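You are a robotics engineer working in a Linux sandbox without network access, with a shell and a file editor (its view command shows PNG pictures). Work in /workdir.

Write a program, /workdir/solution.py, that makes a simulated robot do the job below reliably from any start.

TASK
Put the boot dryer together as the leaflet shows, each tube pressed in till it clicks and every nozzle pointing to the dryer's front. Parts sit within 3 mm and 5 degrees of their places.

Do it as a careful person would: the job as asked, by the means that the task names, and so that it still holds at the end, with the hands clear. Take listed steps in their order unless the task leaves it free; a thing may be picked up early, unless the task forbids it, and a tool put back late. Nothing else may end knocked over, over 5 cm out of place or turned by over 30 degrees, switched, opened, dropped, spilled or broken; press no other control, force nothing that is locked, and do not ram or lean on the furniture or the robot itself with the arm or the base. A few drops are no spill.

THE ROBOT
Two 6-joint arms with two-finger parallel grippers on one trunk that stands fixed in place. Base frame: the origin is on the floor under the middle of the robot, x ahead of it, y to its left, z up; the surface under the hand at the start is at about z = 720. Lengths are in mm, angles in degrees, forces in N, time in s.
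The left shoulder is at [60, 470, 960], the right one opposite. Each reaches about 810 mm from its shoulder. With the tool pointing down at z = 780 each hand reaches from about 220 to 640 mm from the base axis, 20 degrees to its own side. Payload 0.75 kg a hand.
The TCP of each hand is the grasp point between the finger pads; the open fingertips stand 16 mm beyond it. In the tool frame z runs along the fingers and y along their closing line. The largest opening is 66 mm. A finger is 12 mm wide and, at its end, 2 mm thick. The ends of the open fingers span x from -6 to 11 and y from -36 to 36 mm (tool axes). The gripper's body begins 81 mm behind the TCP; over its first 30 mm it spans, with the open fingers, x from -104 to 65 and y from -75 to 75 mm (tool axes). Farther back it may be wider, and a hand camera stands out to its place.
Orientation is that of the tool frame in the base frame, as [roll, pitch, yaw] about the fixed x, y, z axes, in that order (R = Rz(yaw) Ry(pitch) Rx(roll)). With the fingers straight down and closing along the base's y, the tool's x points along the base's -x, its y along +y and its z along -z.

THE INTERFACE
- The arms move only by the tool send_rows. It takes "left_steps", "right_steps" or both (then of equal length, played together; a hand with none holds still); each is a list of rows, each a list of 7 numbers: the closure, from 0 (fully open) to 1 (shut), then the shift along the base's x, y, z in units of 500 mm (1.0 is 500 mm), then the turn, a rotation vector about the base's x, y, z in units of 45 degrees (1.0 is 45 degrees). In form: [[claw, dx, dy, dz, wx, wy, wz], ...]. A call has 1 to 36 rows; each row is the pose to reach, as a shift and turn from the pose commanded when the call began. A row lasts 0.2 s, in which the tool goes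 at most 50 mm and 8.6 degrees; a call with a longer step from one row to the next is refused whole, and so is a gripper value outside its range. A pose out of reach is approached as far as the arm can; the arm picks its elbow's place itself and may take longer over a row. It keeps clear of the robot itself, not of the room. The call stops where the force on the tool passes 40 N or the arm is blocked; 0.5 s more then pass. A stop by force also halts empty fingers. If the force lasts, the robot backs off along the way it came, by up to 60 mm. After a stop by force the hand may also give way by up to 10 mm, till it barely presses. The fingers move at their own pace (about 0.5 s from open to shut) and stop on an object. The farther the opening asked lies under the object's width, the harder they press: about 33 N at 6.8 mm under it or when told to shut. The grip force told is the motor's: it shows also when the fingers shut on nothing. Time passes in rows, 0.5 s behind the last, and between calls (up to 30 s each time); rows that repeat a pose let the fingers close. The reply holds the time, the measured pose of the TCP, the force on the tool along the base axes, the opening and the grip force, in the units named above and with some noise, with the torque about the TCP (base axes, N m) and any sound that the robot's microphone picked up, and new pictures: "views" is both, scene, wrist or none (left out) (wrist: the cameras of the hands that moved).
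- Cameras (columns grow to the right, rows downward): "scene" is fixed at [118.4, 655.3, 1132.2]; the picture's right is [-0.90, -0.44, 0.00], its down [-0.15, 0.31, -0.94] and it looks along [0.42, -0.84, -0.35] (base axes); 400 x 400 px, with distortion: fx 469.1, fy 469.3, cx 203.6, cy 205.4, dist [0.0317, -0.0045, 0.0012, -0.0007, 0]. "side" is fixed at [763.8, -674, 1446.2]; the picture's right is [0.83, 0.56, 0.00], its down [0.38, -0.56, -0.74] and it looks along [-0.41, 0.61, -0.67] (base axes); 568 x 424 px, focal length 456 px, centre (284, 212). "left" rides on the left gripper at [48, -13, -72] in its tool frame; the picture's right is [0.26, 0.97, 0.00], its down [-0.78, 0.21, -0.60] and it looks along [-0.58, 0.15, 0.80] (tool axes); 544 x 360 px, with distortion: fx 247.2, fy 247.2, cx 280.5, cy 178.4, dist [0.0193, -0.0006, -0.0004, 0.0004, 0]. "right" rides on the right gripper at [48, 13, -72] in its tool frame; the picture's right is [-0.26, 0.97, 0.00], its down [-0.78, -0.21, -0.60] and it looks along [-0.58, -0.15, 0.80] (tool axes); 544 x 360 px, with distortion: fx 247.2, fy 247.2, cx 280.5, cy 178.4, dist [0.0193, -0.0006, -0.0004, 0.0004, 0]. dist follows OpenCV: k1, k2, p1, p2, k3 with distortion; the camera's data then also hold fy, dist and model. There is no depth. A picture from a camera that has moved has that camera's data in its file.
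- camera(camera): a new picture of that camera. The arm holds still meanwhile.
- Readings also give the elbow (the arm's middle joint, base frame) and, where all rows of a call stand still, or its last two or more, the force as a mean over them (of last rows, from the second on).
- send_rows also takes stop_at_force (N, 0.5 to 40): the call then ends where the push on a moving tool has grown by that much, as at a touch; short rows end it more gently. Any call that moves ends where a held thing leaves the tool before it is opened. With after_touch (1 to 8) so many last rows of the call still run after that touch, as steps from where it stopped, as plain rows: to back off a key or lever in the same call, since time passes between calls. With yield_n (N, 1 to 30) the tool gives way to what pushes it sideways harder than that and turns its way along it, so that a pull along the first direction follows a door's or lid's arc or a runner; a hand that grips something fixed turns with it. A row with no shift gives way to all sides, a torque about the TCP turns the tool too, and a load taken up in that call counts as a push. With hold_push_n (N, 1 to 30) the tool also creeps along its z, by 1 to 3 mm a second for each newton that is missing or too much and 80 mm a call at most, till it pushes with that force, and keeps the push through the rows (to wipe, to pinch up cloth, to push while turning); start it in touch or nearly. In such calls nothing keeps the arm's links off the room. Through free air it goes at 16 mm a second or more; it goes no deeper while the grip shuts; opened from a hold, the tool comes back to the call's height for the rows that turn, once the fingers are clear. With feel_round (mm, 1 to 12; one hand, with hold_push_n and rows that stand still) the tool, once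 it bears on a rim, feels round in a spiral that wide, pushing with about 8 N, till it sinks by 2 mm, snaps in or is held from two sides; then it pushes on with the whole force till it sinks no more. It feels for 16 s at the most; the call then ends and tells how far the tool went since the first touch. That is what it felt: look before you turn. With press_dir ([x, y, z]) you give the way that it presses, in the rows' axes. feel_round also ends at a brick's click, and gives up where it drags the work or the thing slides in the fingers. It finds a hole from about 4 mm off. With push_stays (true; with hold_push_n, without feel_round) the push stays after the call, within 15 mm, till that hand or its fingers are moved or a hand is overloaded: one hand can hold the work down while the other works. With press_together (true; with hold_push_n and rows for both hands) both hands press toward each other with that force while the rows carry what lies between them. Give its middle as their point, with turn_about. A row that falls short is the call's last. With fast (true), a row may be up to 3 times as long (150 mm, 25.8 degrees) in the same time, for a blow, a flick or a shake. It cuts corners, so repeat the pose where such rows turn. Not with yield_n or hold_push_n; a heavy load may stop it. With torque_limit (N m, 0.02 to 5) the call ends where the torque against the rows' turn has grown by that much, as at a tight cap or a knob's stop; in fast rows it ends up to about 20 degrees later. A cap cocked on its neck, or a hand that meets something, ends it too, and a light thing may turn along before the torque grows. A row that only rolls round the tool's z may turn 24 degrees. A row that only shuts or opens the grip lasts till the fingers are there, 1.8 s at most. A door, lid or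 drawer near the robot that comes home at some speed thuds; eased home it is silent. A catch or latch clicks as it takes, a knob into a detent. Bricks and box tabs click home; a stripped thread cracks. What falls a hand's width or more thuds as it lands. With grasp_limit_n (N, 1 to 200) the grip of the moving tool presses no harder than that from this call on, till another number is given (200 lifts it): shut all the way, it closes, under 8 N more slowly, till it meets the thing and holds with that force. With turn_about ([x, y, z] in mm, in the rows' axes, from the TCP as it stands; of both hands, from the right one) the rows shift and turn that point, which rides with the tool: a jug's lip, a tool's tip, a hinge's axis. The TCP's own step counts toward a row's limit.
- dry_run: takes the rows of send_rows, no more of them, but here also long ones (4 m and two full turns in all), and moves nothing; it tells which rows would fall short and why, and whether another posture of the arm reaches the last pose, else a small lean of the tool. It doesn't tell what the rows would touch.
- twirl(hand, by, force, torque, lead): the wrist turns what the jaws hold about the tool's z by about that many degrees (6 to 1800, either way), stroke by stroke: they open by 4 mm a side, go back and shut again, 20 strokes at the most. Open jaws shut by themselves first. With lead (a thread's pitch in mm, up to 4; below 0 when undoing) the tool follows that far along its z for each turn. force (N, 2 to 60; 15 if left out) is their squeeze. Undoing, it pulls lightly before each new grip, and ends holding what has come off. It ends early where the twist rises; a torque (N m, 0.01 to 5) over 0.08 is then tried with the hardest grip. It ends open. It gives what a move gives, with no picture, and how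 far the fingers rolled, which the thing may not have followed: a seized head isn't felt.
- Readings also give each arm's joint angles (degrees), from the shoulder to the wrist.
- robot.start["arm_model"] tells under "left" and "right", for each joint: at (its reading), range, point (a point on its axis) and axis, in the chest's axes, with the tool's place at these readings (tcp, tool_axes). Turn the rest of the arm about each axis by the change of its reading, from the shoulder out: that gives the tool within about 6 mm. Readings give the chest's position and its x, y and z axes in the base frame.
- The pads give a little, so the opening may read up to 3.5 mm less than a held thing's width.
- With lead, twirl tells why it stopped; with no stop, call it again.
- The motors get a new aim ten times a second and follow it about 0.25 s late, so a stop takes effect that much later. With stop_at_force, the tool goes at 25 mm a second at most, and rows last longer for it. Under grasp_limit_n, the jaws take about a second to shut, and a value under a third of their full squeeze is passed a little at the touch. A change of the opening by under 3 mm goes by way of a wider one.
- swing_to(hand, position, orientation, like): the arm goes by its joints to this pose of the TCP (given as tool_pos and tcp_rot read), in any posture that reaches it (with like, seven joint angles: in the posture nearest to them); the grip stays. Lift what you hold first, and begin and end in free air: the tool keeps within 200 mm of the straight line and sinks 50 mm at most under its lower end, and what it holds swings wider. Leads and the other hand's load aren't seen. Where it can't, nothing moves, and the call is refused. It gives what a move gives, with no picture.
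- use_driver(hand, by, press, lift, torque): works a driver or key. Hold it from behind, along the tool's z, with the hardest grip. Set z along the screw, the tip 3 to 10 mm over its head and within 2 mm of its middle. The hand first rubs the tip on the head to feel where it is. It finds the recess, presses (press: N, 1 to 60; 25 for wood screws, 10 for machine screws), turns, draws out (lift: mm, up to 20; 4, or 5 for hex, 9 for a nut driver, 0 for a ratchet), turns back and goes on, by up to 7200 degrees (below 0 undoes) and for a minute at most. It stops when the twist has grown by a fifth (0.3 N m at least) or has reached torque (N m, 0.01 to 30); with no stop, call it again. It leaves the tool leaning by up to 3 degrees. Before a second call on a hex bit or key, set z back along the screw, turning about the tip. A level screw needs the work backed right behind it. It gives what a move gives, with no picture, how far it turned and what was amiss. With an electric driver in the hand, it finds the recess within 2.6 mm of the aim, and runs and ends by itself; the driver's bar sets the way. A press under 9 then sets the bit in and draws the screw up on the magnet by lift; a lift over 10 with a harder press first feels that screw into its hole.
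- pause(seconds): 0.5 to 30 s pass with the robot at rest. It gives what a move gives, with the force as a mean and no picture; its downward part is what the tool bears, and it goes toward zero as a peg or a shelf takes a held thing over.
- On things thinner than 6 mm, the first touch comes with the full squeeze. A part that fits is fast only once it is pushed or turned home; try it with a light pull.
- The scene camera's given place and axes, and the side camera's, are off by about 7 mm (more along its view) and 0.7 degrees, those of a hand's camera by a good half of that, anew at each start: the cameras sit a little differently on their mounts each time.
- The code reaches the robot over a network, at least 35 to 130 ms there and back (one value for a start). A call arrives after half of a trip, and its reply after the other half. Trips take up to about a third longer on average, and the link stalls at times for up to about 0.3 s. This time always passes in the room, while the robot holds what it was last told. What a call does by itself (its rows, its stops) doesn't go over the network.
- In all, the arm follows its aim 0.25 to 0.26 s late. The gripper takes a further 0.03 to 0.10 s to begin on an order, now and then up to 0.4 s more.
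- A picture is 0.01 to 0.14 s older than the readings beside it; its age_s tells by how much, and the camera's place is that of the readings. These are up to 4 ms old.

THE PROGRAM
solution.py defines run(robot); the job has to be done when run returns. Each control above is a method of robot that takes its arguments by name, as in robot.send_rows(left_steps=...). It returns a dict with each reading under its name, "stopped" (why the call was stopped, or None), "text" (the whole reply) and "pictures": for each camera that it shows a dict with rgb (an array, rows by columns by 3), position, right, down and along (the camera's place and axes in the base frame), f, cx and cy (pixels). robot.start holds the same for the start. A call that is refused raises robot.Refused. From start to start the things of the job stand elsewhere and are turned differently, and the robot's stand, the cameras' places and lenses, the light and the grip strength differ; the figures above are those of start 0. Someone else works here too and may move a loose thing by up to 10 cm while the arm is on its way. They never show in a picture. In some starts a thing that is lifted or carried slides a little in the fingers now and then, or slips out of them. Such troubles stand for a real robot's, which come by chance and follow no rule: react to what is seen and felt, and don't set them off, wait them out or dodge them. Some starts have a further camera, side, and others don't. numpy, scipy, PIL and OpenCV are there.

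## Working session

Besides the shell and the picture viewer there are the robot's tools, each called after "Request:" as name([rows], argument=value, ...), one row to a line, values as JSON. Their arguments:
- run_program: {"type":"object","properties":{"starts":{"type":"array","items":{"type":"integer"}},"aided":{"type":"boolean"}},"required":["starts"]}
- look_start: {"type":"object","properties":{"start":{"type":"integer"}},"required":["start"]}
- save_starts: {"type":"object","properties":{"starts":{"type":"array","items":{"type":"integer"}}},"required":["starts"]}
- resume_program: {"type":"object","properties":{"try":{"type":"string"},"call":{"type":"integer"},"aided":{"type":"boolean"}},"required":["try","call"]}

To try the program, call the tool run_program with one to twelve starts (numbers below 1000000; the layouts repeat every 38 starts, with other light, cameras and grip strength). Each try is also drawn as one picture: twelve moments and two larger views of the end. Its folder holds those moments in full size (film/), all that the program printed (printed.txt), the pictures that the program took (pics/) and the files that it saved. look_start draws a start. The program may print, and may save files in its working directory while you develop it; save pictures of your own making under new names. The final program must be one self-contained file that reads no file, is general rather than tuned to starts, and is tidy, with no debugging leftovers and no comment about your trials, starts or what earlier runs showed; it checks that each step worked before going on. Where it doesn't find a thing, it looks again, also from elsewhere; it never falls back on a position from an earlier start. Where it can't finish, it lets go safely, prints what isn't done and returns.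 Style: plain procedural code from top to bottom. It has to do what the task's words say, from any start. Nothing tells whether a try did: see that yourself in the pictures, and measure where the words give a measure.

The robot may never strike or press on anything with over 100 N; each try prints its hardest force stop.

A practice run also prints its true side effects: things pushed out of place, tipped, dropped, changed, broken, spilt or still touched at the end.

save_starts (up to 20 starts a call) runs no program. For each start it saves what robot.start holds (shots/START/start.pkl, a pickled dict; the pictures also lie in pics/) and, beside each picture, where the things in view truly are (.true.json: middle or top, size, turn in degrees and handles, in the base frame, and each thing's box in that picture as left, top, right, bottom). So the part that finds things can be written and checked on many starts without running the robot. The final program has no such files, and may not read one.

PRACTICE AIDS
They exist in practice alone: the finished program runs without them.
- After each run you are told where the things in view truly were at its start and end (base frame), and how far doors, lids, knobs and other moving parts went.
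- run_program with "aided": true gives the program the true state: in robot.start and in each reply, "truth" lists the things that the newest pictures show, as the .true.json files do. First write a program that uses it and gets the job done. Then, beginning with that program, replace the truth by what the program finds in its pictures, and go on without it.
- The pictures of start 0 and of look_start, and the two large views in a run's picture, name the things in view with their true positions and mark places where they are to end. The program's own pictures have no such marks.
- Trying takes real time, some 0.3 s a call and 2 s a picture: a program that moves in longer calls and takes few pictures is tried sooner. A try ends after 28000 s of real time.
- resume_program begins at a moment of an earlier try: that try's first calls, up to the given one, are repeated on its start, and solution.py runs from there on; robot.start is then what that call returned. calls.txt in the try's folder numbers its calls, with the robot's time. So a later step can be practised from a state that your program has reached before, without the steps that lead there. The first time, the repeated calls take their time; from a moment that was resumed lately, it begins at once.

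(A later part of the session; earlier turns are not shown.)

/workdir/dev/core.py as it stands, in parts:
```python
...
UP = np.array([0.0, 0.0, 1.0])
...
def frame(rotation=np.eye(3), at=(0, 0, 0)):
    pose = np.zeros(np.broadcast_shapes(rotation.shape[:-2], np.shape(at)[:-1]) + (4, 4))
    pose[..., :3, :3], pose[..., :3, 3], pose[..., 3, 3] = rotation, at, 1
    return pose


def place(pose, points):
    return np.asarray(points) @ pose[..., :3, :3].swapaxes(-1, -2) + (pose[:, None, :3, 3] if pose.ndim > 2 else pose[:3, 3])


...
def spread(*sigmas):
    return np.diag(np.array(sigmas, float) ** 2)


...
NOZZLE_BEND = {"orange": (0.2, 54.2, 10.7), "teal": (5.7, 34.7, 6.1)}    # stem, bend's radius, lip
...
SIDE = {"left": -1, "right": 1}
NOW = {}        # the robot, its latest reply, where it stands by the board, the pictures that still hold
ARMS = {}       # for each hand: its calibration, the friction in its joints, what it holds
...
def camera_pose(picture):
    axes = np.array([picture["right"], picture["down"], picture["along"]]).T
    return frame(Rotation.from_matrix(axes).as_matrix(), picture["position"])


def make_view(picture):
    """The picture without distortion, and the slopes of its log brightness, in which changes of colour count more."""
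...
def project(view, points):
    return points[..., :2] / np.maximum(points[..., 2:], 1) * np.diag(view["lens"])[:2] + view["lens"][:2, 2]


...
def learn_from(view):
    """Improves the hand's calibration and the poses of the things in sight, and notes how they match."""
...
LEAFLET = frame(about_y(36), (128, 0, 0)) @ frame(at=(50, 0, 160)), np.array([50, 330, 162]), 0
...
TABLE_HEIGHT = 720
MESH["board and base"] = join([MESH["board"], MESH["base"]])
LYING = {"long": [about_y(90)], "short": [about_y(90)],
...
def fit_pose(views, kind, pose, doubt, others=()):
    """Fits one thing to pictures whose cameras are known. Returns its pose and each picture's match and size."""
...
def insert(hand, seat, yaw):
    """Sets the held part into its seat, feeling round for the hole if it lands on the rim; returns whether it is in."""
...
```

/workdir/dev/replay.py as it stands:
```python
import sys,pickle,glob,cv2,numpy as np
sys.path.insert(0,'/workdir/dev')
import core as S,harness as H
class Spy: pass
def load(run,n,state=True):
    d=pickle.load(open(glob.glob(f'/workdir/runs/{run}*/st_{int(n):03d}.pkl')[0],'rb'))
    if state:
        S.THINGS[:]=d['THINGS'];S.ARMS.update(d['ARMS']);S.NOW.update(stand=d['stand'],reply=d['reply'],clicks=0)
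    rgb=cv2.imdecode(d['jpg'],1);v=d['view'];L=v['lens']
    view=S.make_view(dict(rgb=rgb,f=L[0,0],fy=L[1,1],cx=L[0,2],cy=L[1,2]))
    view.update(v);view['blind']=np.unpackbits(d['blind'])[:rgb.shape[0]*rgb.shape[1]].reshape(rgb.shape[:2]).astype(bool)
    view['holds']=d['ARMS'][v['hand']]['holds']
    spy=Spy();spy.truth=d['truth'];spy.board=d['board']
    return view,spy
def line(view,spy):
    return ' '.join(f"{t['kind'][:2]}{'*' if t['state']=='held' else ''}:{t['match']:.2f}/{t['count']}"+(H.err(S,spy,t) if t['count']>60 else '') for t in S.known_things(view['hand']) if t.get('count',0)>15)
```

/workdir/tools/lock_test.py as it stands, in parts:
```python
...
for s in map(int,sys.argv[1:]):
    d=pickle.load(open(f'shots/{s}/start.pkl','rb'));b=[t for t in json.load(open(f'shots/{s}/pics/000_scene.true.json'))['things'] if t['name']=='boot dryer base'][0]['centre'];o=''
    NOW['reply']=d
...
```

```bash
cd /workdir; cat > /tmp/t1.py <<'E'
import sys;sys.path.insert(0,'/workdir/dev')
from replay import *
from core import *
import time
def slide_doubt(part):
    closing, pads = inv(part["grip"])[:3, 1], inv(part["grip"])[:3, 3]
    ways = np.array([np.r_[10 * UP, 0, 0, 0], np.r_[2 * np.cross(closing, UP), 0, 0, 0],
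                     7 * np.r_[np.radians(np.cross(pads, closing)), closing], np.r_[0, 0, 0, 10 * UP] * (part["kind"] in NOZZLE_BEND)])
    return ways.T @ ways + spread(*[0.4] * 6)
for n in (31,47,56,72,126,165,173):
    v,spy=load('012',n);learn_from(v);print(n,line(v,spy))
    for k in range(2):
        p=v['holds'];p['doubt']=slide_doubt(p);t=time.time();learn_from(v);print('   ',round(time.time()-t,1),line(v,spy))
# from the true pre-slide state
v,spy=load('012',27);learn_from(v);g=v['holds']['grip'].copy()
for n in (29,33,37,128):
    v,spy=load('012',n);p=v['holds'];p['grip']=g;p['doubt']=slide_doubt(p);learn_from(v);print(n,line(v,spy))
E
OPENBLAS_NUM_THREADS=1 python /tmp/t1.py | cut -c1-170
```

```text
31 lo*:0.48/160(0,0,15 t5/5) te:0.79/45 or:0.98/19
    0.9 lo*:0.73/149(1,-0,0 t5/5) te:0.83/44 or:0.98/19
    0.6 lo*:0.75/152(1,-0,0 t4/5) te:0.83/44 or:0.98/19
47 lo*:0.47/158(0,0,15 t4/4) or:0.79/21 te:0.68/43 or:0.98/19
    0.9 lo*:0.77/146(1,-0,0 t4/4) or:0.83/20 te:0.80/37 or:0.98/19
    0.6 lo*:0.78/145(1,-0,0 t3/4) or:0.83/20 te:0.77/37 or:0.98/19
56 bo:0.76/45 lo*:0.49/157(1,-10,9 t46/46)
    0.9 bo:0.77/45 lo*:0.86/145(-1,0,-1 t47/46)
    0.6 bo:0.79/44 lo*:0.86/145(-1,0,-1 t47/46)
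72 lo*:0.41/157(-2,1,14 t4/4) or:0.80/18 te:0.63/41 or:0.97/17
    0.9 lo*:0.75/146(-1,-0,-1 t4/4) or:0.81/18 te:0.73/35 or:0.97/17
    0.6 lo*:0.75/146(-1,-0,-1 t4/4) or:0.81/18 te:0.73/35 or:0.97/17
126 lo*:0.14/160(-2,4,15 t4/5) te:0.55/37 or:0.99/16
    0.9 lo*:0.76/160(-0,0,0 t5/5) te:0.69/29 or:0.99/16
    0.7 lo*:0.76/160(-0,0,0 t5/5) te:0.67/30 or:0.99/16
165 bo:0.92/36 sh:0.65/77(-1,-0,0) lo*:0.78/149(0,0,-1) sh:0.66/92(-1,0,0)
    0.8 bo:0.92/36 sh:0.64/77(-1,-0,0) lo*:0.77/146(0,0,-1) sh:0.67/91(-0,1,0)
    0.6 bo:0.92/36 sh:0.65/76(-0,-0,0) lo*:0.77/146(0,0,-1) sh:0.67/92(-0,1,-0)
173 ba:0.89/56 lo:0.95/44 lo*:0.77/145(1,0,-1)
    0.8 ba:0.89/56 lo:0.95/44 lo*:0.78/145(0,0,-1)
    0.6 ba:0.89/56 lo:0.95/44 lo*:0.77/146(1,-0,-1)
29 bo:0.90/22 ba:0.75/20 lo*:0.75/150(-0,-0,-0 t1/1) lo:0.71/78(-1,-0,1)
33 bo:0.81/59 lo*:0.79/144(1,0,0 t2/2) or:0.79/55 or:0.87/67(-1,1,1 y-0.0) te:0.91/25
37 bo:0.78/80 ba:0.76/41 lo*:0.82/145(1,-0,0 t1/1) or:0.74/52 or:0.91/67(-0,1,1 y-0.1) te:0.80/54
128 bo:0.81/42 lo*:0.78/162(1,-1,-1 t8/8) or:0.76/42 or:0.88/54
```

```bash
cd /workdir; cat > /tmp/t2.py <<'E'
import sys,pickle,json;sys.path.insert(0,'/workdir/dev')
from core import *
ims=[]
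for s in (0,4,5,14,16,18,22,23,36,29,21,2):
    d=pickle.load(open(f'shots/{s}/start.pkl','rb'));b=[t for t in json.load(open(f'shots/{s}/pics/000_scene.true.json'))['things'] if t['name']=='boot dryer base'][0]['centre']
    pic=d['pictures']['scene'];v=dict(make_view(pic),camera=inv(camera_pose(pic)))
    pose,q=fit_pose([v],'board and base',frame(at=(b[0],b[1],731.5)),spread(8,8,8,1,1,1))
    im=v['rgb'][:,:,::-1].copy()
    for w,c in((215,(0,0,255)),(330,(255,0,0))):
        P=place(v['camera']@pose@LEAFLET[0],[(-50,w,-162),(-50,w,162),(-50,-w,162),(-50,-w,-162)])
        cv2.polylines(im,[project(v,P).round().astype(np.int32)],True,c,1)
    cv2.putText(im,f'{s} {b[0]:.0f},{b[1]:.0f}',(5,20),0,.6,(0,255,0),2);ims.append(cv2.resize(im,(400,400)))
cv2.imwrite('v/o.jpg',np.vstack([np.hstack(ims[i:i+4]) for i in range(0,12,4)]),[1,92])
E
python /tmp/t2.py
```

```text
(no output)
```

View /workdir/v/o.jpg

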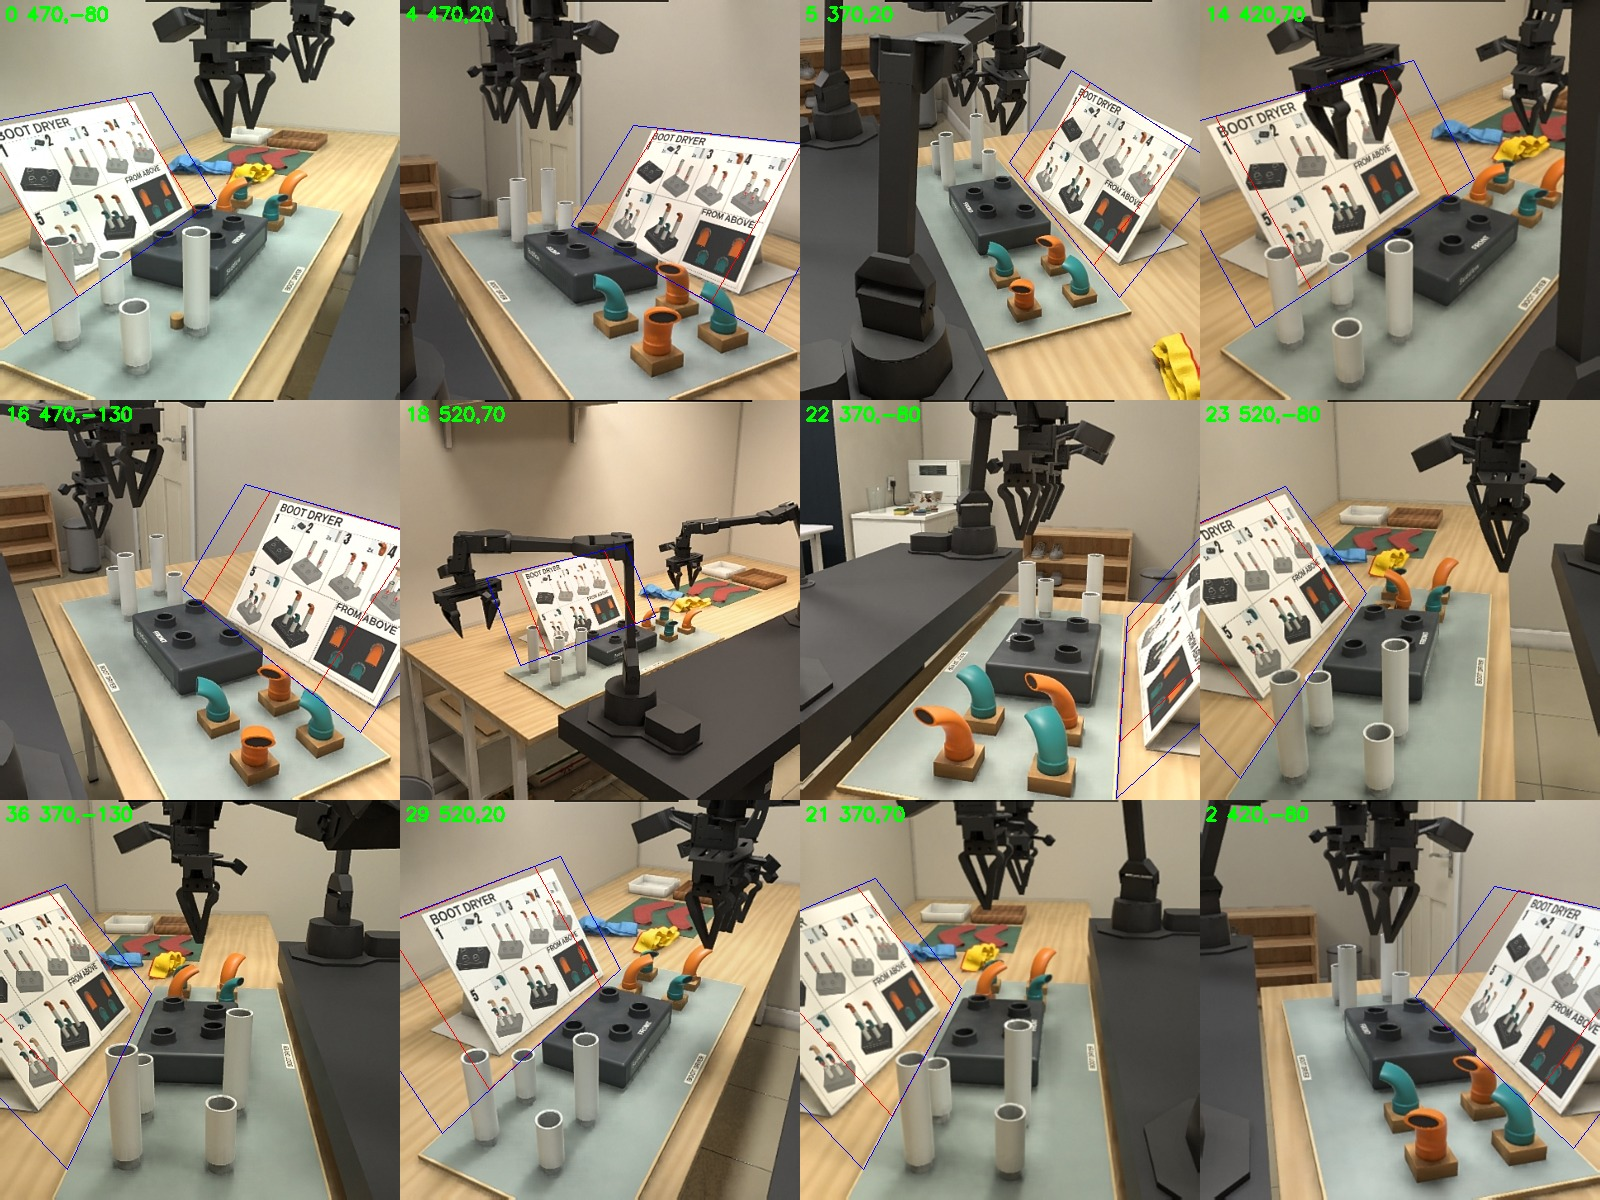

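```bash
cd /workdir; python -m pyflakes dev/core.py 2>&1 | head; python -c "
import ast,builtins,sys
src=open('dev/core.py').read();t=ast.parse(src)
sys.path.insert(0,'dev');import core
names={n.id for n in ast.walk(t) if isinstance(n,ast.Name) and isinstance(n.ctx,ast.Load)}
stored={n.id for n in ast.walk(t) if isinstance(n,ast.Name) and not isinstance(n.ctx,ast.Load)}|{a.arg for n in ast.walk(t) if isinstance(n,ast.arguments) for a in n.args+([n.vararg] if n.vararg else [])+([n.kwarg] if n.kwarg else [])}|{n.name for n in ast.walk(t) if isinstance(n,ast.FunctionDef)}
print('undefined',names-stored-set(dir(core))-set(dir(builtins)))
print('unused',[n for n in dir(core) if n not in names and not n.startswith('__')])
"; (top -b -d 60 -n 12 | grep -A4 "PID" > /tmp/top.txt &)
```

```text
python3.13: No module named pyflakes
undefined set()
unused ['run']
```

Request:
run_program(starts=[4,0,1,7,23,36,18,17,9,16,29,14], aided=true)

```text
start 4: the program ran to its end; ended at 794 s after 450 calls; force stops 0; side effects: none; picture: runs/013_start4/film.png
truly, at the start (base frame, mm): orange nozzle middle [511.0, -205.0, 781.0], turned -55.0 degrees; orange nozzle middle [402.0, -315.0, 781.0], turned -30.0 degrees; teal nozzle middle [520.0, -294.0, 774.0], turned -140.0 degrees; teal nozzle middle [403.0, -192.0, 774.0], turned -115.0 degrees; long dryer tube middle [525.0, 340.0, 809.0], turned -90.0 degrees; long dryer tube middle [410.0, 235.0, 809.0], turned -90.0 degrees; short dryer tube middle [525.0, 235.0, 777.0], turned -90.0 degrees; short dryer tube middle [410.0, 340.0, 777.0], turned -90.0 degrees; boot dryer base middle [470.0, 20.0, 769.0], turned -90.0 degrees; boot dryer work board middle [440.0, 20.0, 735.0], turned -90.0 degrees
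truly, at the end (base frame, mm): orange nozzle middle [497.0, -58.0, 978.0], turned -90.0 degrees; orange nozzle middle [501.0, 92.0, 978.0], turned -90.0 degrees; teal nozzle middle [424.0, -25.0, 905.0], turned -90.0 degrees; teal nozzle middle [427.0, 65.0, 905.0], turned -91.0 degrees; long dryer tube middle [513.0, -58.0, 869.0], turned -85.0 degrees; long dryer tube middle [517.0, 92.0, 869.0], turned -92.0 degrees; short dryer tube middle [434.0, 64.0, 836.0], turned -41.0 degrees; short dryer tube middle [432.0, -26.0, 836.0], turned -10.0 degrees

start 0: the program ran to its end; ended at 662 s after 373 calls; force stops 0; side effects: none; picture: runs/013_start0/film.png
truly, at the start (base frame, mm): orange nozzle middle [511.0, -304.0, 781.0], turned -55.0 degrees; orange nozzle middle [402.0, -414.0, 781.0], turned -30.0 degrees; teal nozzle middle [520.0, -394.0, 774.0], turned -140.0 degrees; teal nozzle middle [403.0, -292.0, 774.0], turned -115.0 degrees; long dryer tube middle [525.0, 240.0, 809.0], turned -90.0 degrees; long dryer tube middle [378.0, 135.0, 809.0], turned -122.0 degrees; short dryer tube middle [525.0, 135.0, 777.0], turned -90.0 degrees; short dryer tube middle [410.0, 240.0, 777.0], turned -90.0 degrees; boot dryer base middle [470.0, -80.0, 769.0], turned -90.0 degrees; boot dryer work board middle [440.0, -80.0, 735.0], turned -90.0 degrees
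truly, at the end (base frame, mm): orange nozzle middle [492.0, -154.0, 978.0], turned -90.0 degrees; orange nozzle middle [494.0, -5.0, 978.0], turned -87.0 degrees; teal nozzle middle [419.0, -123.0, 905.0], turned -88.0 degrees; teal nozzle middle [421.0, -33.0, 905.0], turned -91.0 degrees; long dryer tube middle [511.0, -4.0, 869.0], turned -20.0 degrees; long dryer tube middle [509.0, -154.0, 869.0], turned -95.0 degrees; short dryer tube middle [428.0, -33.0, 836.0], turned -97.0 degrees; short dryer tube middle [427.0, -123.0, 836.0], turned -159.0 degrees

start 1: the program ran to its end; ended at 732 s after 396 calls; force stops 0; side effects: none; picture: runs/013_start1/film.png
truly, at the start (base frame, mm): orange nozzle middle [511.0, -155.0, 781.0], turned -55.0 degrees; orange nozzle middle [402.0, -265.0, 781.0], turned -30.0 degrees; teal nozzle middle [520.0, -244.0, 774.0], turned -140.0 degrees; teal nozzle middle [403.0, -142.0, 774.0], turned -115.0 degrees; long dryer tube middle [525.0, 390.0, 809.0], turned -90.0 degrees; long dryer tube middle [323.0, 201.0, 749.0], turned -47.0 degrees; short dryer tube middle [525.0, 285.0, 777.0], turned -90.0 degrees; short dryer tube middle [410.0, 390.0, 777.0], turned -90.0 degrees; boot dryer base middle [470.0, 70.0, 769.0], turned -90.0 degrees; boot dryer work board middle [440.0, 70.0, 735.0], turned -90.0 degrees
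truly, at the end (base frame, mm): orange nozzle middle [496.0, -5.0, 978.0], turned -90.0 degrees; orange nozzle middle [495.0, 146.0, 978.0], turned -91.0 degrees; teal nozzle middle [423.0, 25.0, 905.0], turned -88.0 degrees; teal nozzle middle [423.0, 116.0, 905.0], turned -90.0 degrees; long dryer tube middle [512.0, -5.0, 869.0], turned -91.0 degrees; long dryer tube middle [512.0, 145.0, 869.0], turned -54.0 degrees; short dryer tube middle [430.0, 115.0, 836.0], turned -31.0 degrees; short dryer tube middle [430.0, 25.0, 836.0], turned 5.0 degrees

start 7: the program ran to its end; ended at 2128 s after 600 calls; force stops 0; side effects: none; picture: runs/013_start7/film.png
truly, at the start (base frame, mm): orange nozzle middle [511.0, -255.0, 781.0], turned -55.0 degrees; orange nozzle middle [337.0, -312.0, 749.0], turned -81.0 degrees; teal nozzle middle [520.0, -344.0, 774.0], turned -140.0 degrees; teal nozzle middle [403.0, -242.0, 774.0], turned -115.0 degrees; long dryer tube middle [525.0, 290.0, 809.0], turned -90.0 degrees; long dryer tube middle [410.0, 185.0, 809.0], turned -90.0 degrees; short dryer tube middle [525.0, 185.0, 777.0], turned -90.0 degrees; short dryer tube middle [410.0, 290.0, 777.0], turned -90.0 degrees; boot dryer base middle [470.0, -30.0, 769.0], turned -90.0 degrees; boot dryer work board middle [440.0, -30.0, 735.0], turned -90.0 degrees
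truly, at the end (base frame, mm): orange nozzle middle [505.0, 39.0, 978.0], turned -93.0 degrees; orange nozzle middle [616.0, 2.0, 755.0], turned -2.0 degrees; teal nozzle middle [520.0, -344.0, 774.0], turned -139.0 degrees; teal nozzle middle [403.0, -242.0, 774.0], turned -115.0 degrees; long dryer tube middle [618.0, -112.0, 738.0], turned -180.0 degrees; long dryer tube middle [521.0, 38.0, 869.0], turned 176.0 degrees; short dryer tube middle [525.0, 185.0, 777.0], turned -90.0 degrees; short dryer tube middle [410.0, 290.0, 777.0], turned -90.0 degrees
Not done: orange

start 23: the program ran to its end; ended at 741 s after 419 calls; force stops 0; side effects: none; picture: runs/013_start23/film.png
truly, at the start (base frame, mm): orange nozzle middle [547.0, -319.0, 781.0], turned 94.0 degrees; orange nozzle middle [452.0, -415.0, 781.0], turned -30.0 degrees; teal nozzle middle [570.0, -394.0, 774.0], turned -140.0 degrees; teal nozzle middle [453.0, -292.0, 774.0], turned -115.0 degrees; long dryer tube middle [575.0, 240.0, 809.0], turned -90.0 degrees; long dryer tube middle [460.0, 135.0, 809.0], turned -90.0 degrees; short dryer tube middle [575.0, 135.0, 777.0], turned -90.0 degrees; short dryer tube middle [460.0, 240.0, 777.0], turned -90.0 degrees; boot dryer base middle [520.0, -80.0, 769.0], turned -90.0 degrees; boot dryer work board middle [490.0, -80.0, 735.0], turned -90.0 degrees
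truly, at the end (base frame, mm): orange nozzle middle [546.0, -155.0, 978.0], turned -90.0 degrees; orange nozzle middle [547.0, -5.0, 978.0], turned -91.0 degrees; teal nozzle middle [473.0, -125.0, 905.0], turned -90.0 degrees; teal nozzle middle [474.0, -35.0, 905.0], turned -92.0 degrees; long dryer tube middle [563.0, -5.0, 869.0], turned -84.0 degrees; long dryer tube middle [563.0, -155.0, 869.0], turned -89.0 degrees; short dryer tube middle [481.0, -125.0, 836.0], turned -134.0 degrees; short dryer tube middle [481.0, -35.0, 836.0], turned -141.0 degrees

start 36: the program ran to its end; ended at 1101 s after 609 calls; force stops 1, the hardest at 40 N; side effects: none; picture: runs/013_start36/film.png
truly, at the start (base frame, mm): orange nozzle middle [411.0, -355.0, 781.0], turned -55.0 degrees; orange nozzle middle [302.0, -465.0, 781.0], turned -30.0 degrees; teal nozzle middle [420.0, -444.0, 774.0], turned -140.0 degrees; teal nozzle middle [303.0, -342.0, 774.0], turned -115.0 degrees; long dryer tube middle [425.0, 190.0, 809.0], turned -90.0 degrees; long dryer tube middle [290.0, 65.0, 810.0], turned -100.0 degrees; short dryer tube middle [425.0, 85.0, 777.0], turned -90.0 degrees; short dryer tube middle [310.0, 190.0, 777.0], turned -90.0 degrees; boot dryer base middle [370.0, -130.0, 769.0], turned -90.0 degrees; boot dryer work board middle [340.0, -130.0, 735.0], turned -90.0 degrees; leaflet middle [651.0, -150.0, 853.0], turned -98.0 degrees; yellow duster middle [485.0, -698.0, 740.0]
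truly, at the end (base frame, mm): orange nozzle middle [395.0, -204.0, 978.0], turned -89.0 degrees; orange nozzle middle [396.0, -55.0, 978.0], turned -90.0 degrees; teal nozzle middle [323.0, -84.0, 905.0], turned -94.0 degrees; teal nozzle middle [322.0, -175.0, 905.0], turned -89.0 degrees; long dryer tube middle [413.0, -54.0, 869.0], turned -2.0 degrees; long dryer tube middle [412.0, -204.0, 869.0], turned -105.0 degrees; short dryer tube middle [331.0, -84.0, 836.0], turned -91.0 degrees; short dryer tube middle [330.0, -174.0, 836.0], turned 3.0 degrees

start 18: the program ran to its end; ended at 641 s after 272 calls; force stops 1, the hardest at 40 N; side effects: none; picture: runs/013_start18/film.png
truly, at the start (base frame, mm): orange nozzle middle [561.0, -154.0, 781.0], turned -55.0 degrees; orange nozzle middle [452.0, -264.0, 781.0], turned -30.0 degrees; teal nozzle middle [570.0, -244.0, 774.0], turned -140.0 degrees; teal nozzle middle [453.0, -142.0, 774.0], turned -115.0 degrees; long dryer tube middle [575.0, 390.0, 809.0], turned -90.0 degrees; long dryer tube middle [460.0, 285.0, 809.0], turned -90.0 degrees; short dryer tube middle [575.0, 285.0, 777.0], turned -90.0 degrees; short dryer tube middle [460.0, 390.0, 777.0], turned -90.0 degrees; boot dryer base middle [520.0, 70.0, 769.0], turned -90.0 degrees; boot dryer work board middle [490.0, 70.0, 735.0], turned -90.0 degrees
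truly, at the end (base frame, mm): orange nozzle middle [458.0, -284.0, 757.0], turned -3.0 degrees; orange nozzle middle [545.0, 145.0, 978.0], turned -89.0 degrees; teal nozzle middle [570.0, -244.0, 774.0], turned -139.0 degrees; teal nozzle middle [453.0, -141.0, 774.0], turned -115.0 degrees; long dryer tube middle [696.0, -137.0, 739.0], turned -180.0 degrees; long dryer tube middle [562.0, 145.0, 869.0], turned -97.0 degrees; short dryer tube middle [575.0, 285.0, 777.0], turned -90.0 degrees; short dryer tube middle [460.0, 390.0, 777.0], turned -90.0 degrees
Not done: orange

start 17: the program ran to its end; ended at 739 s after 419 calls; force stops 1, the hardest at 41 N; side effects: none; picture: runs/013_start17/film.png
truly, at the start (base frame, mm): orange nozzle middle [411.0, -155.0, 781.0], turned -55.0 degrees; orange nozzle middle [302.0, -265.0, 781.0], turned -30.0 degrees; teal nozzle middle [420.0, -244.0, 774.0], turned -140.0 degrees; teal nozzle middle [303.0, -142.0, 774.0], turned -115.0 degrees; long dryer tube middle [425.0, 390.0, 809.0], turned -90.0 degrees; long dryer tube middle [310.0, 285.0, 809.0], turned -90.0 degrees; short dryer tube middle [425.0, 285.0, 777.0], turned -90.0 degrees; short dryer tube middle [310.0, 390.0, 777.0], turned -90.0 degrees; boot dryer base middle [370.0, 70.0, 769.0], turned -90.0 degrees; boot dryer work board middle [340.0, 70.0, 735.0], turned -90.0 degrees; leaflet middle [647.0, 46.0, 853.0], turned -100.0 degrees
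truly, at the end (base frame, mm): orange nozzle middle [394.0, -8.0, 978.0], turned -88.0 degrees; orange nozzle middle [394.0, 143.0, 978.0], turned -92.0 degrees; teal nozzle middle [420.0, -244.0, 774.0], turned -140.0 degrees; teal nozzle middle [303.0, -142.0, 774.0], turned -115.0 degrees; long dryer tube middle [410.0, -7.0, 869.0], turned -89.0 degrees; long dryer tube middle [411.0, 143.0, 869.0], turned 35.0 degrees; short dryer tube middle [328.0, 23.0, 836.0], turned 2.0 degrees; short dryer tube middle [329.0, 113.0, 836.0], turned 7.0 degrees; boot dryer base middle [368.0, 68.0, 769.0], turned -90.0 degrees; boot dryer work board middle [340.0, 70.0, 735.0], turned -90.0 degrees; leaflet middle [647.0, 46.0, 853.0], turned -100.0 degrees; yellow duster middle [485.0, -498.0, 740.0]
Not done: teal

start 9: the program ran to its end; ended at 1054 s after 411 calls; force stops 0; side effects: none; picture: runs/013_start9/film.png
truly, at the start (base frame, mm): orange nozzle middle [461.0, -255.0, 781.0], turned -55.0 degrees; orange nozzle middle [352.0, -365.0, 781.0], turned -30.0 degrees; teal nozzle middle [470.0, -344.0, 774.0], turned -140.0 degrees; teal nozzle middle [353.0, -242.0, 774.0], turned -115.0 degrees; long dryer tube middle [475.0, 290.0, 809.0], turned -90.0 degrees; long dryer tube middle [360.0, 185.0, 809.0], turned -90.0 degrees; short dryer tube middle [475.0, 185.0, 777.0], turned -90.0 degrees; short dryer tube middle [360.0, 290.0, 777.0], turned -90.0 degrees; boot dryer base middle [420.0, -30.0, 769.0], turned -90.0 degrees; boot dryer work board middle [390.0, -30.0, 735.0], turned -90.0 degrees; leaflet middle [696.0, -99.0, 853.0], turned -94.0 degrees
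truly, at the end (base frame, mm): orange nozzle middle [424.0, 49.0, 808.0], turned 174.0 degrees; orange nozzle middle [442.0, 48.0, 978.0], turned -90.0 degrees; teal nozzle middle [470.0, -344.0, 774.0], turned -140.0 degrees; teal nozzle middle [353.0, -242.0, 774.0], turned -115.0 degrees; long dryer tube middle [444.0, -71.0, 823.0], turned -151.0 degrees; long dryer tube middle [459.0, 47.0, 869.0], turned -87.0 degrees; short dryer tube middle [475.0, 185.0, 777.0], turned -90.0 degrees; short dryer tube middle [360.0, 290.0, 777.0], turned -90.0 degrees
Not done: orange

start 16: the program ran to its end; ended at 782 s after 453 calls; force stops 0; side effects: none; picture: runs/013_start16/film.png
truly, at the start (base frame, mm): orange nozzle middle [511.0, -355.0, 781.0], turned -55.0 degrees; orange nozzle middle [402.0, -465.0, 781.0], turned -30.0 degrees; teal nozzle middle [520.0, -444.0, 774.0], turned -140.0 degrees; teal nozzle middle [403.0, -342.0, 774.0], turned -115.0 degrees; long dryer tube middle [525.0, 190.0, 809.0], turned -90.0 degrees; long dryer tube middle [410.0, 85.0, 809.0], turned -90.0 degrees; short dryer tube middle [525.0, 85.0, 777.0], turned -90.0 degrees; short dryer tube middle [410.0, 190.0, 777.0], turned -90.0 degrees; boot dryer base middle [470.0, -130.0, 769.0], turned -90.0 degrees; boot dryer work board middle [440.0, -130.0, 735.0], turned -90.0 degrees
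truly, at the end (base frame, mm): orange nozzle middle [496.0, -204.0, 978.0], turned -90.0 degrees; orange nozzle middle [496.0, -54.0, 978.0], turned -90.0 degrees; teal nozzle middle [423.0, -84.0, 905.0], turned -88.0 degrees; teal nozzle middle [423.0, -173.0, 905.0], turned -90.0 degrees; long dryer tube middle [513.0, -54.0, 869.0], turned -23.0 degrees; long dryer tube middle [512.0, -204.0, 869.0], turned 0.0 degrees; short dryer tube middle [431.0, -84.0, 836.0], turned -116.0 degrees; short dryer tube middle [431.0, -174.0, 836.0], turned -18.0 degrees

start 29: the program ran to its end; ended at 721 s after 412 calls; force stops 0; side effects: none; picture: runs/013_start29/film.png
truly, at the start (base frame, mm): orange nozzle middle [561.0, -205.0, 781.0], turned -55.0 degrees; orange nozzle middle [452.0, -315.0, 781.0], turned -30.0 degrees; teal nozzle middle [570.0, -294.0, 774.0], turned -140.0 degrees; teal nozzle middle [453.0, -192.0, 774.0], turned -115.0 degrees; long dryer tube middle [575.0, 340.0, 809.0], turned -90.0 degrees; long dryer tube middle [460.0, 235.0, 809.0], turned -90.0 degrees; short dryer tube middle [575.0, 235.0, 777.0], turned -90.0 degrees; short dryer tube middle [460.0, 340.0, 777.0], turned -90.0 degrees; boot dryer base middle [520.0, 20.0, 769.0], turned -90.0 degrees; boot dryer work board middle [490.0, 20.0, 735.0], turned -90.0 degrees
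truly, at the end (base frame, mm): orange nozzle middle [546.0, -54.0, 978.0], turned -91.0 degrees; orange nozzle middle [546.0, 95.0, 978.0], turned -89.0 degrees; teal nozzle middle [473.0, -25.0, 905.0], turned -90.0 degrees; teal nozzle middle [473.0, 65.0, 905.0], turned -90.0 degrees; long dryer tube middle [562.0, -55.0, 869.0], turned -81.0 degrees; long dryer tube middle [562.0, 95.0, 869.0], turned -180.0 degrees; short dryer tube middle [480.0, 65.0, 836.0], turned -33.0 degrees; short dryer tube middle [480.0, -25.0, 836.0], turned -10.0 degrees

start 14: the program ran to its end; ended at 869 s after 505 calls; force stops 0; side effects: none; picture: runs/013_start14/film.png
truly, at the start (base frame, mm): orange nozzle middle [461.0, -154.0, 781.0], turned -55.0 degrees; orange nozzle middle [352.0, -264.0, 781.0], turned -30.0 degrees; teal nozzle middle [470.0, -244.0, 774.0], turned -140.0 degrees; teal nozzle middle [353.0, -142.0, 774.0], turned -115.0 degrees; long dryer tube middle [475.0, 390.0, 809.0], turned -90.0 degrees; long dryer tube middle [360.0, 285.0, 809.0], turned -90.0 degrees; short dryer tube middle [475.0, 285.0, 777.0], turned -90.0 degrees; short dryer tube middle [360.0, 390.0, 777.0], turned -90.0 degrees; boot dryer base middle [420.0, 70.0, 769.0], turned -90.0 degrees; boot dryer work board middle [390.0, 70.0, 735.0], turned -90.0 degrees; leaflet middle [690.0, 97.0, 853.0], turned -85.0 degrees
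truly, at the end (base frame, mm): orange nozzle middle [446.0, -14.0, 978.0], turned -90.0 degrees; orange nozzle middle [458.0, 137.0, 978.0], turned -95.0 degrees; teal nozzle middle [375.0, 23.0, 905.0], turned -92.0 degrees; teal nozzle middle [383.0, 113.0, 905.0], turned -96.0 degrees; long dryer tube middle [462.0, -14.0, 869.0], turned -83.0 degrees; long dryer tube middle [475.0, 135.0, 869.0], turned -96.0 degrees; short dryer tube middle [383.0, 23.0, 836.0], turned -11.0 degrees; short dryer tube middle [390.0, 112.0, 836.0], turned -168.0 degrees
```

```bash
cd /workdir; cat /tmp/top.txt | head -12; tail -qn1 runs/013*/dbg.txt; for s in 4 0 1 7 23 36 18 17 9 16 29 14; do echo "== $s"; grep -E "!!|UNSURE" runs/013_start$s/dbg.txt | grep -v "heard: snap'\]$" | sed -E 's/ F \[.*\] w/ w/; s/ q \[[^]]*\]//' | cut -c1-230 | head -14; done
```

```text
  PID USER      PR  NI    VIRT    RES    SHR S  %CPU  %MEM     TIME+ COMMAND
    1 root      10 -10   67348  12944   9836 S   9.7   0.3   0:46.73 process_a+
  438 root      20   0   20648  14940   5544 S   9.7   0.4   4:04.28 python3.13
 3841 agent     20   0    8484   5536   3280 R   4.9   0.1   0:00.01 top
    2 root      20   0       0      0      0 S   0.0   0.0   0:00.00 kthreadd
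--
  PID USER      PR  NI    VIRT    RES    SHR S  %CPU  %MEM     TIME+ COMMAND
 3868 agent     20   0  437888 129920  50564 R  12.1   3.2   0:07.27 python3.13
 3874 agent     20   0  437440 129172  50328 R  11.9   3.2   0:07.13 python3.13
 3880 agent     20   0  437688 129416  50324 R  11.2   3.2   0:06.75 python3.13
 3884 agent     20   0  438412 130408  50596 R  10.6   3.2   0:06.34 python3.13
--
END cpu 228 wall 1662
END cpu 285 wall 1895
END cpu 259 wall 2069
END cpu 239 wall 1898
END cpu 503 wall 2184
END cpu 288 wall 1576
END cpu 250 wall 1876
END cpu 236 wall 1776
END cpu 398 wall 2597
END cpu 239 wall 1877
END cpu 1174 wall 4212
END cpu 476 wall 2586
== 4
 !! FAILED check_load right 2
 !! FAILED check_load right 2
   #207 look r UNSURE [0.0 0.0 0.0 0.0 0.0 0.0] bo:0.59/227 ba:0.08/123(-0,0,0 y0.2) te:0.07/113(-0,0,0 y-0.0) sh:0.06/22 or*:0.23/261(-1,3,-5 y-2.3 t2/0) te:0.55/47
    #243 mv r 462.6 3 [505.7 -55.5 962.6] w 35.7 {'hold_push_n': 10, 'feel_round': 4, 'press_dir': [0, 0, -1]} !! ['the right tool went since the first touch: [0.5, -2.6, -1.2]']
== 0
    #127 mv r 276.2 3 [511.6 -5.6 967.9] w 35.0 {'hold_push_n': 10, 'feel_round': 4, 'press_dir': [0, 0, -1]} !! ['the right tool went since the first touch: [-2.2, -0.7, -0.7]']
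   #133 look r UNSURE [0.0 0.0 0.0 0.0 0.0 0.0] lo:0.37/87(3,-2,-1)
== 1
 !! FAILED check_load right 2
== 7
   #108 look l UNSURE [0.0 0.0 0.0 0.0 0.0 0.0] 
    #418 mv r 1625.4 3 [525.9 29.9 959.2] w 35.8 {'hold_push_n': 10, 'feel_round': 4, 'press_dir': [0, 0, -1]} !! ['the right tool went since the first touch: [-1.3, -1.1, -15.7]', 'stopped in row 3 (right hand): it sank and bears
    #455 mv r 1694.9 3 [517.1 -108.9 967.0] w 34.9 {'hold_push_n': 10, 'feel_round': 4, 'press_dir': [0, 0, -1]} !! ['the right tool went since the first touch: [2.6, -5.6, -0.5]']
   #456 look r UNSURE [0.0 0.0 0.0 0.0 0.0 0.0] lo:0.36/56 sh:0.75/31 or:0.28/30 lo:0.12/75(-11,5,-1) or*:0.65/167(-0,-3,-1 y0.2 t2/1)
   #456 look r UNSURE [0.0 0.0 0.0 0.0 0.0 0.0] lo:0.33/51 sh:0.75/31 or:0.25/30 lo:0.13/75(-11,5,-1) or*:0.62/194(-1,-4,-1 y0.6 t3/1)
    #474 mv r 1724.7 9 [516.3 -120.1 993.7] w 35.4  !! ['heard: pop']
   #475 look r UNSURE [0.0 0.0 0.0 0.0 0.0 0.0] lo:0.07/136(-3,1,-37) or*:0.58/228(-1,0,-1 y1.4 t2/1)
   #475 look r UNSURE [0.0 0.0 0.0 0.0 0.0 0.0] lo:0.07/136(-3,1,-37) or*:0.57/227(-1,0,-1 y1.2 t2/1)
   #475 look r UNSURE [0.0 0.0 0.0 0.0 0.0 0.0] lo:0.07/136(-3,1,-37) or*:0.57/227(-1,0,-1 y1.2 t2/1)
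   #478 look r UNSURE [0.0 0.0 0.0 0.0 0.0 0.0] or:0.08/50 or*:0.58/225(1,-3,-1 y0.2 t11/13)
   #480 look r UNSURE [0.0 0.0 0.0 0.0 0.0 0.0] lo:0.05/63(3,-4,-52 t0/2) sh:0.48/45 lo:0.01/43 or*:0.61/227(1,-3,-1 y1.6 t0/2)
   #480 look r UNSURE [0.0 0.0 0.0 0.0 0.0 0.0] lo:0.05/63(3,-4,-52 t0/2) sh:0.49/45 lo:0.01/41 or*:0.61/225(1,-3,-1 y2.0 t1/2)
   #480 look r UNSURE [0.0 0.0 0.0 0.0 0.0 0.0] bo:0.53/16 lo:0.10/64(3,-4,-52 t0/2) sh:0.48/45 lo:0.01/45 or*:0.61/227(1,-3,-1 y1.7 t1/2)
   #480 look r UNSURE [0.0 0.0 0.0 0.0 0.0 0.0] bo:0.01/23 lo:0.20/67(3,-4,-52 t0/2) sh:0.43/33 lo:0.01/55 or*:0.61/227(1,-3,-1 y1.8 t1/2)
== 23
    #364 mv l 631.1 3 [482.5 -38.5 903.2] w 35.4 {'hold_push_n': 10, 'feel_round': 4, 'press_dir': [0, 0, -1]} !! ['the left tool went since the first touch: [-0.3, 0.8, -14.6]', 'stopped in row 3 (left hand): it sank and bears ag
== 36
    #186 mv r 362.8 2 [425.3 -347.5 767.4] w 65.4  !! ['stops so far: 1, the hardest at 40 N', 'stopped in row 1 (right hand): the force on the tool passed its limit at 40 N (the readings are from after the stop); the commanded po
 !! FAILED go_straight right [53.1 -217.0 33.0]y45t180 0.60
 !! FAILED settle right [53.1 -217.0 33.0]y45t180 2.50
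    #187 mv r 364.2 3 [425.2 -346.6 767.4] w 35.3  !! ['stops so far: 1, the hardest at 40 N']
    #189 mv r 367.3 9 [427.6 -346.1 808.6] w 35.3  !! ['stops so far: 1, the hardest at 40 N']
    #191 mv r 383.0 35 [445.5 -260.7 984.7] w 35.3  !! ['stops so far: 1, the hardest at 40 N']
    #192 mv r 388.5 24 [396.9 -216.6 1097.6] w 35.3  !! ['stops so far: 1, the hardest at 40 N']
    #194 mv r 390.6 4 [411.0 -206.7 1015.0] w 35.3  !! ['stops so far: 1, the hardest at 40 N']
    #196 mv r 392.9 3 [410.6 -205.9 999.9] w 35.3  !! ['stops so far: 1, the hardest at 40 N']
    #198 mv r 394.5 2 [411.0 -205.7 994.7] w 35.3  !! ['stops so far: 1, the hardest at 40 N']
    #199 mv r 395.5 2 [410.7 -206.2 989.0] w 35.3  !! ['stops so far: 1, the hardest at 40 N']
    #201 mv r 397.2 2 [410.0 -203.9 985.2] w 35.3  !! ['stops so far: 1, the hardest at 40 N']
    #202 mv r 398.2 2 [410.7 -205.2 981.3] w 35.3  !! ['stops so far: 1, the hardest at 40 N']
    #203 mv r 399.2 2 [410.9 -205.6 977.9] w 35.3  !! ['stops so far: 1, the hardest at 40 N']
== 18
    #147 mv l 282.2 9 [553.7 -12.5 994.0] w 35.5  !! ['heard: pop']
   #148 look l UNSURE [0.0 0.0 0.0 0.0 0.0 0.0] lo:0.06/142(-2,0,-33 t0/1) or*:0.65/243(-2,-0,-2 y-2.0)
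   #148 look l UNSURE [0.0 0.0 0.0 0.0 0.0 0.0] lo:0.06/142(-2,0,-33 t0/1) or*:0.65/241(-2,-0,-2 y-2.3)
   #178 look r UNSURE [0.0 0.0 0.0 0.0 0.0 0.0] lo:0.06/81(0,-151,-1) lo:0.75/24
   #191 look r UNSURE [0.0 0.0 0.0 0.0 0.0 0.0] bo:0.37/176 te:0.75/103(0,-0,0 y1.3 t1/0) or*:0.07/329(-4,8,35 y3.5 t11/68) te:0.13/88(0,0,0 y-1.0)
    #213 mv r 391.0 2 [462.8 -245.5 770.3] w 33.9  !! ['stops so far: 1, the hardest at 40 N', 'stopped in row 2 (right hand): the force on the tool passed its limit at 40 N (the readings are from after the stop); the commanded po
 !! FAILED go_straight right [-58.4 -316.7 34.3]y-90t160
    #214 mv r 391.8 1 [462.6 -245.8 770.4] w 33.9  !! ['stops so far: 1, the hardest at 40 N']
    #216 mv r 398.1 3 [462.7 -245.3 770.9] w 65.8  !! ['stops so far: 1, the hardest at 40 N']
    #217 mv r 400.2 7 [463.9 -267.4 836.6] w 65.8  !! ['stops so far: 1, the hardest at 40 N']
 !! FAILED is_there view orange@[-58.4 -314.3 -0.3]
    #219 mv r 410.8 25 [401.2 -242.9 1003.6] w 65.8  !! ['stops so far: 1, the hardest at 40 N']
    #220 mv r 411.8 2 [397.6 -244.4 1001.5] w 65.8  !! ['stops so far: 1, the hardest at 40 N']
    #222 mv r 416.8 14 [437.2 -305.6 999.9] w 65.8  !! ['stops so far: 1, the hardest at 40 N']
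== 17
    #123 mv r 281.8 3 [401.7 144.3 960.9] w 35.7 {'hold_push_n': 10, 'feel_round': 4, 'press_dir': [0, 0, -1]} !! ['the right tool went since the first touch: [-2.8, -2.8, -4.2]']
 !! FAILED travel right [41.1 -74.9 287.2]y180t160
 !! FAILED travel right [41.1 -74.9 287.2]y180t160
 !! FAILED travel right [41.1 -74.9 287.2]y180t160
 !! FAILED travel right [41.1 -74.9 287.2]y180t160
 !! FAILED travel right [41.1 -74.9 287.2]y180t160
    #316 mv l 600.7 2 [235.2 187.5 753.3] w 32.8  !! ['stops so far: 1, the hardest at 41 N', 'stopped in row 2 (left hand): the force on the tool passed its limit at 41 N (the readings are from after the stop); the commanded pose
 !! FAILED go_straight left [-135.0 116.8 16.7]y12t160
    #317 mv l 601.7 1 [234.3 188.3 753.2] w 32.8  !! ['stops so far: 1, the hardest at 41 N']
    #319 mv l 606.0 3 [232.0 188.7 754.7] w 65.7  !! ['stops so far: 1, the hardest at 41 N']
    #320 mv l 608.0 7 [254.9 193.4 819.2] w 65.7  !! ['stops so far: 1, the hardest at 41 N']
    #322 mv l 614.3 3 [256.6 192.5 836.5] w 65.7  !! ['stops so far: 1, the hardest at 41 N']
    #323 mv l 615.3 2 [256.3 192.8 837.6] w 65.7  !! ['stops so far: 1, the hardest at 41 N']
    #325 mv l 617.1 4 [246.9 192.1 806.5] w 65.7  !! ['stops so far: 1, the hardest at 41 N']
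== 9
    #124 mv r 256.7 3 [469.2 33.0 957.7] w 35.9 {'hold_push_n': 10, 'feel_round': 4, 'press_dir': [0, 0, -1]} !! ['the right tool went since the first touch: [0.5, 2.9, -0.1]']
    #160 mv l 314.3 3 [461.4 54.0 960.8] w 35.6 {'hold_push_n': 10, 'feel_round': 4, 'press_dir': [0, 0, -1]} !! ['the left tool went since the first touch: [-0.7, 0.3, -14.8]', 'stopped in row 3 (left hand): it sank and bears aga
   #167 look r UNSURE [0.0 0.0 0.0 0.0 0.0 0.0] lo:0.19/96(10,-3,-1)
    #216 mv r 407.6 9 [458.4 -107.3 1005.0] w 35.5  !! ['heard: pop']
   #217 look r UNSURE [0.0 0.0 0.0 0.0 0.0 0.0] bo:0.57/68 ba:0.41/26 lo:0.11/140(1,-0,-36) lo:0.24/21 sh:0.45/20 or*:0.53/214(0,-2,-1 y2.3 t4/3)
   #217 look r UNSURE [0.0 0.0 0.0 0.0 0.0 0.0] bo:0.57/68 ba:0.41/26 lo:0.11/140(1,-0,-36) lo:0.24/21 sh:0.45/20 or*:0.53/217(0,-2,-1 y2.3 t5/3)
   #217 look r UNSURE [0.0 0.0 0.0 0.0 0.0 0.0] bo:0.57/68 ba:0.41/26 lo:0.11/140(1,-0,-36) lo:0.24/21 sh:0.45/20 or*:0.53/217(0,-2,-1 y2.3 t5/3)
   #217 look r UNSURE [0.0 0.0 0.0 0.0 0.0 0.0] bo:0.57/68 ba:0.41/26 lo:0.11/140(1,-0,-36) lo:0.24/21 sh:0.46/20 or*:0.52/215(0,-2,-1 y2.3 t5/3)
   #220 look r UNSURE [0.0 0.0 0.0 0.0 0.0 0.0] bo:0.39/52 lo:0.05/64(-2,-7,-52 t0/5) sh:0.51/53 lo:0.01/25 or*:0.52/213(1,-2,-2 y2.1 t0/2)
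   #220 look r UNSURE [0.0 0.0 0.0 0.0 0.0 0.0] bo:0.39/52 lo:0.05/64(-2,-7,-52 t0/5) sh:0.51/53 lo:0.01/25 or*:0.53/215(1,-2,-2 y2.2 t1/2)
   #220 look r UNSURE [0.0 0.0 0.0 0.0 0.0 0.0] bo:0.39/52 lo:0.05/64(-2,-7,-52 t0/5) sh:0.51/53 lo:0.01/25 or*:0.53/215(1,-2,-2 y2.2 t1/2)
   #220 look r UNSURE [0.0 0.0 0.0 0.0 0.0 0.0] bo:0.39/52 lo:0.05/64(-2,-7,-52 t0/5) sh:0.51/53 lo:0.01/24 or*:0.51/215(1,-2,-2 y5.7 t2/2)
   #220 look r UNSURE [0.0 0.0 0.0 0.0 0.0 0.0] bo:0.39/46 lo:0.12/64(-2,-7,-52 t0/5) sh:0.53/53 lo:0.01/26 or*:0.53/215(1,-2,-2 y2.2 t1/2)
   #220 look r UNSURE [0.0 0.0 0.0 0.0 0.0 0.0] bo:0.33/45 lo:0.09/80(-2,-7,-52 t0/5) sh:0.54/48 lo:0.01/42 or*:0.53/214(1,-2,-2 y2.2 t1/2)
== 16
    #127 mv r 275.8 3 [511.9 -57.6 965.3] w 35.4 {'hold_push_n': 10, 'feel_round': 4, 'press_dir': [0, 0, -1]} !! ['the right tool went since the first touch: [0.2, 1.5, -0.8]']
    #164 mv r 336.4 3 [516.5 -60.5 954.7] w 34.6 {'hold_push_n': 10, 'feel_round': 4, 'press_dir': [0, 0, -1]} !! ['the right tool went since the first touch: [4.1, 0.1, -4.3]']
== 29
    #104 mv r 227.2 30 [526.5 45.0 1257.7] w 35.2  !! ['right hand out of reach, approached as far as the arm can: row 29 (row 29: the arm is stretched; short by 11.0 mm and 2.0 degrees)']
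    #118 mv r 245.7 3 [559.1 94.6 955.2] w 35.2 {'hold_push_n': 10, 'feel_round': 4, 'press_dir': [0, 0, -1]} !! ['the right tool went since the first touch: [-1.4, -0.7, -15.4]', 'stopped in row 3 (right hand): it sank and bears 
== 14
 !! FAILED check_load right 2
    #179 mv r 341.0 3 [459.6 -12.4 970.0] w 35.6 {'hold_push_n': 10, 'feel_round': 4, 'press_dir': [0, 0, -1]} !! ['the right tool went since the first touch: [0.5, -9.0, -0.8]']
   #180 look r UNSURE [0.0 0.0 0.0 0.0 0.0 0.0] bo:0.64/38 ba:0.15/133(-8,5,-0 y5.1) lo:0.04/55 sh:0.66/18 lo:0.09/64(-2,9,-1) sh:0.48/31 or*:0.62/283(1,1,-2 y-4.1 t2/0)
   #180 look r UNSURE [0.0 0.0 0.0 0.0 0.0 0.0] bo:0.64/38 ba:0.15/133(-8,5,-0 y5.1) lo:0.04/55 sh:0.66/18 lo:0.09/64(-2,9,-1) sh:0.47/30 or*:0.62/280(1,1,-2 y-4.5 t2/0)
   #194 look r UNSURE [0.0 0.0 0.0 0.0 0.0 0.0] lo:0.12/46 or:0.21/86(-14,7,-1 y5.7) lo:0.34/51 or*:0.53/200(-1,-0,-0 y-2.5 t1/0)
   #194 look r UNSURE [0.0 0.0 0.0 0.0 0.0 0.0] lo:0.13/47 or:0.20/85(-14,7,-1 y5.7) lo:0.12/68(-2,8,-1) or*:0.61/179(-1,-0,0 y-4.4 t4/0)
   #200 look r UNSURE [0.0 0.0 0.0 0.0 0.0 0.0] or:0.22/35 lo:0.27/140(-1,9,-2) or*:0.73/219(-4,-0,-1 y-2.9 t2/7)
   #227 look l UNSURE [0.0 0.0 0.0 0.0 0.0 0.0] 
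    #257 mv l 473.2 3 [461.9 -29.2 967.7] w 34.9 {'hold_push_n': 10, 'feel_round': 4, 'press_dir': [0, 0, -1]} !! ['the left tool went since the first touch: [10.0, -2.1, 0.9]']
   #303 look l UNSURE [0.0 0.0 0.0 0.0 0.0 0.0] bo:0.59/98 ba:0.36/203(-6,6,-0 y5.1) lo:0.04/69(-13,10,-1) or:0.12/96(-13,8,-1 y3.7) te:0.66/18 lo:0.03/30 or:0.43/47
   #314 look l UNSURE [0.0 0.0 0.0 0.0 0.0 0.0] bo:0.74/29 ba:0.00/23 lo:0.07/16 or:0.05/20 sh*:0.68/195(0,-1,-2)
   #318 look l UNSURE [0.0 0.0 0.0 0.0 0.0 0.0] bo:0.90/65 ba:0.18/209(-6,6,0 y5.1) lo:0.07/63(-13,10,-1) lo:0.59/28 sh*:0.74/196(1,-0,-0 t1/1) or:0.82/28 te:0.69/44
   #416 look l UNSURE [0.0 0.0 0.0 0.0 0.0 0.0] bo:0.93/50 lo:0.12/55 or:0.07/197(-13,8,-1 y3.7) te:0.89/102(-0,-1,0 y-0.4)
```

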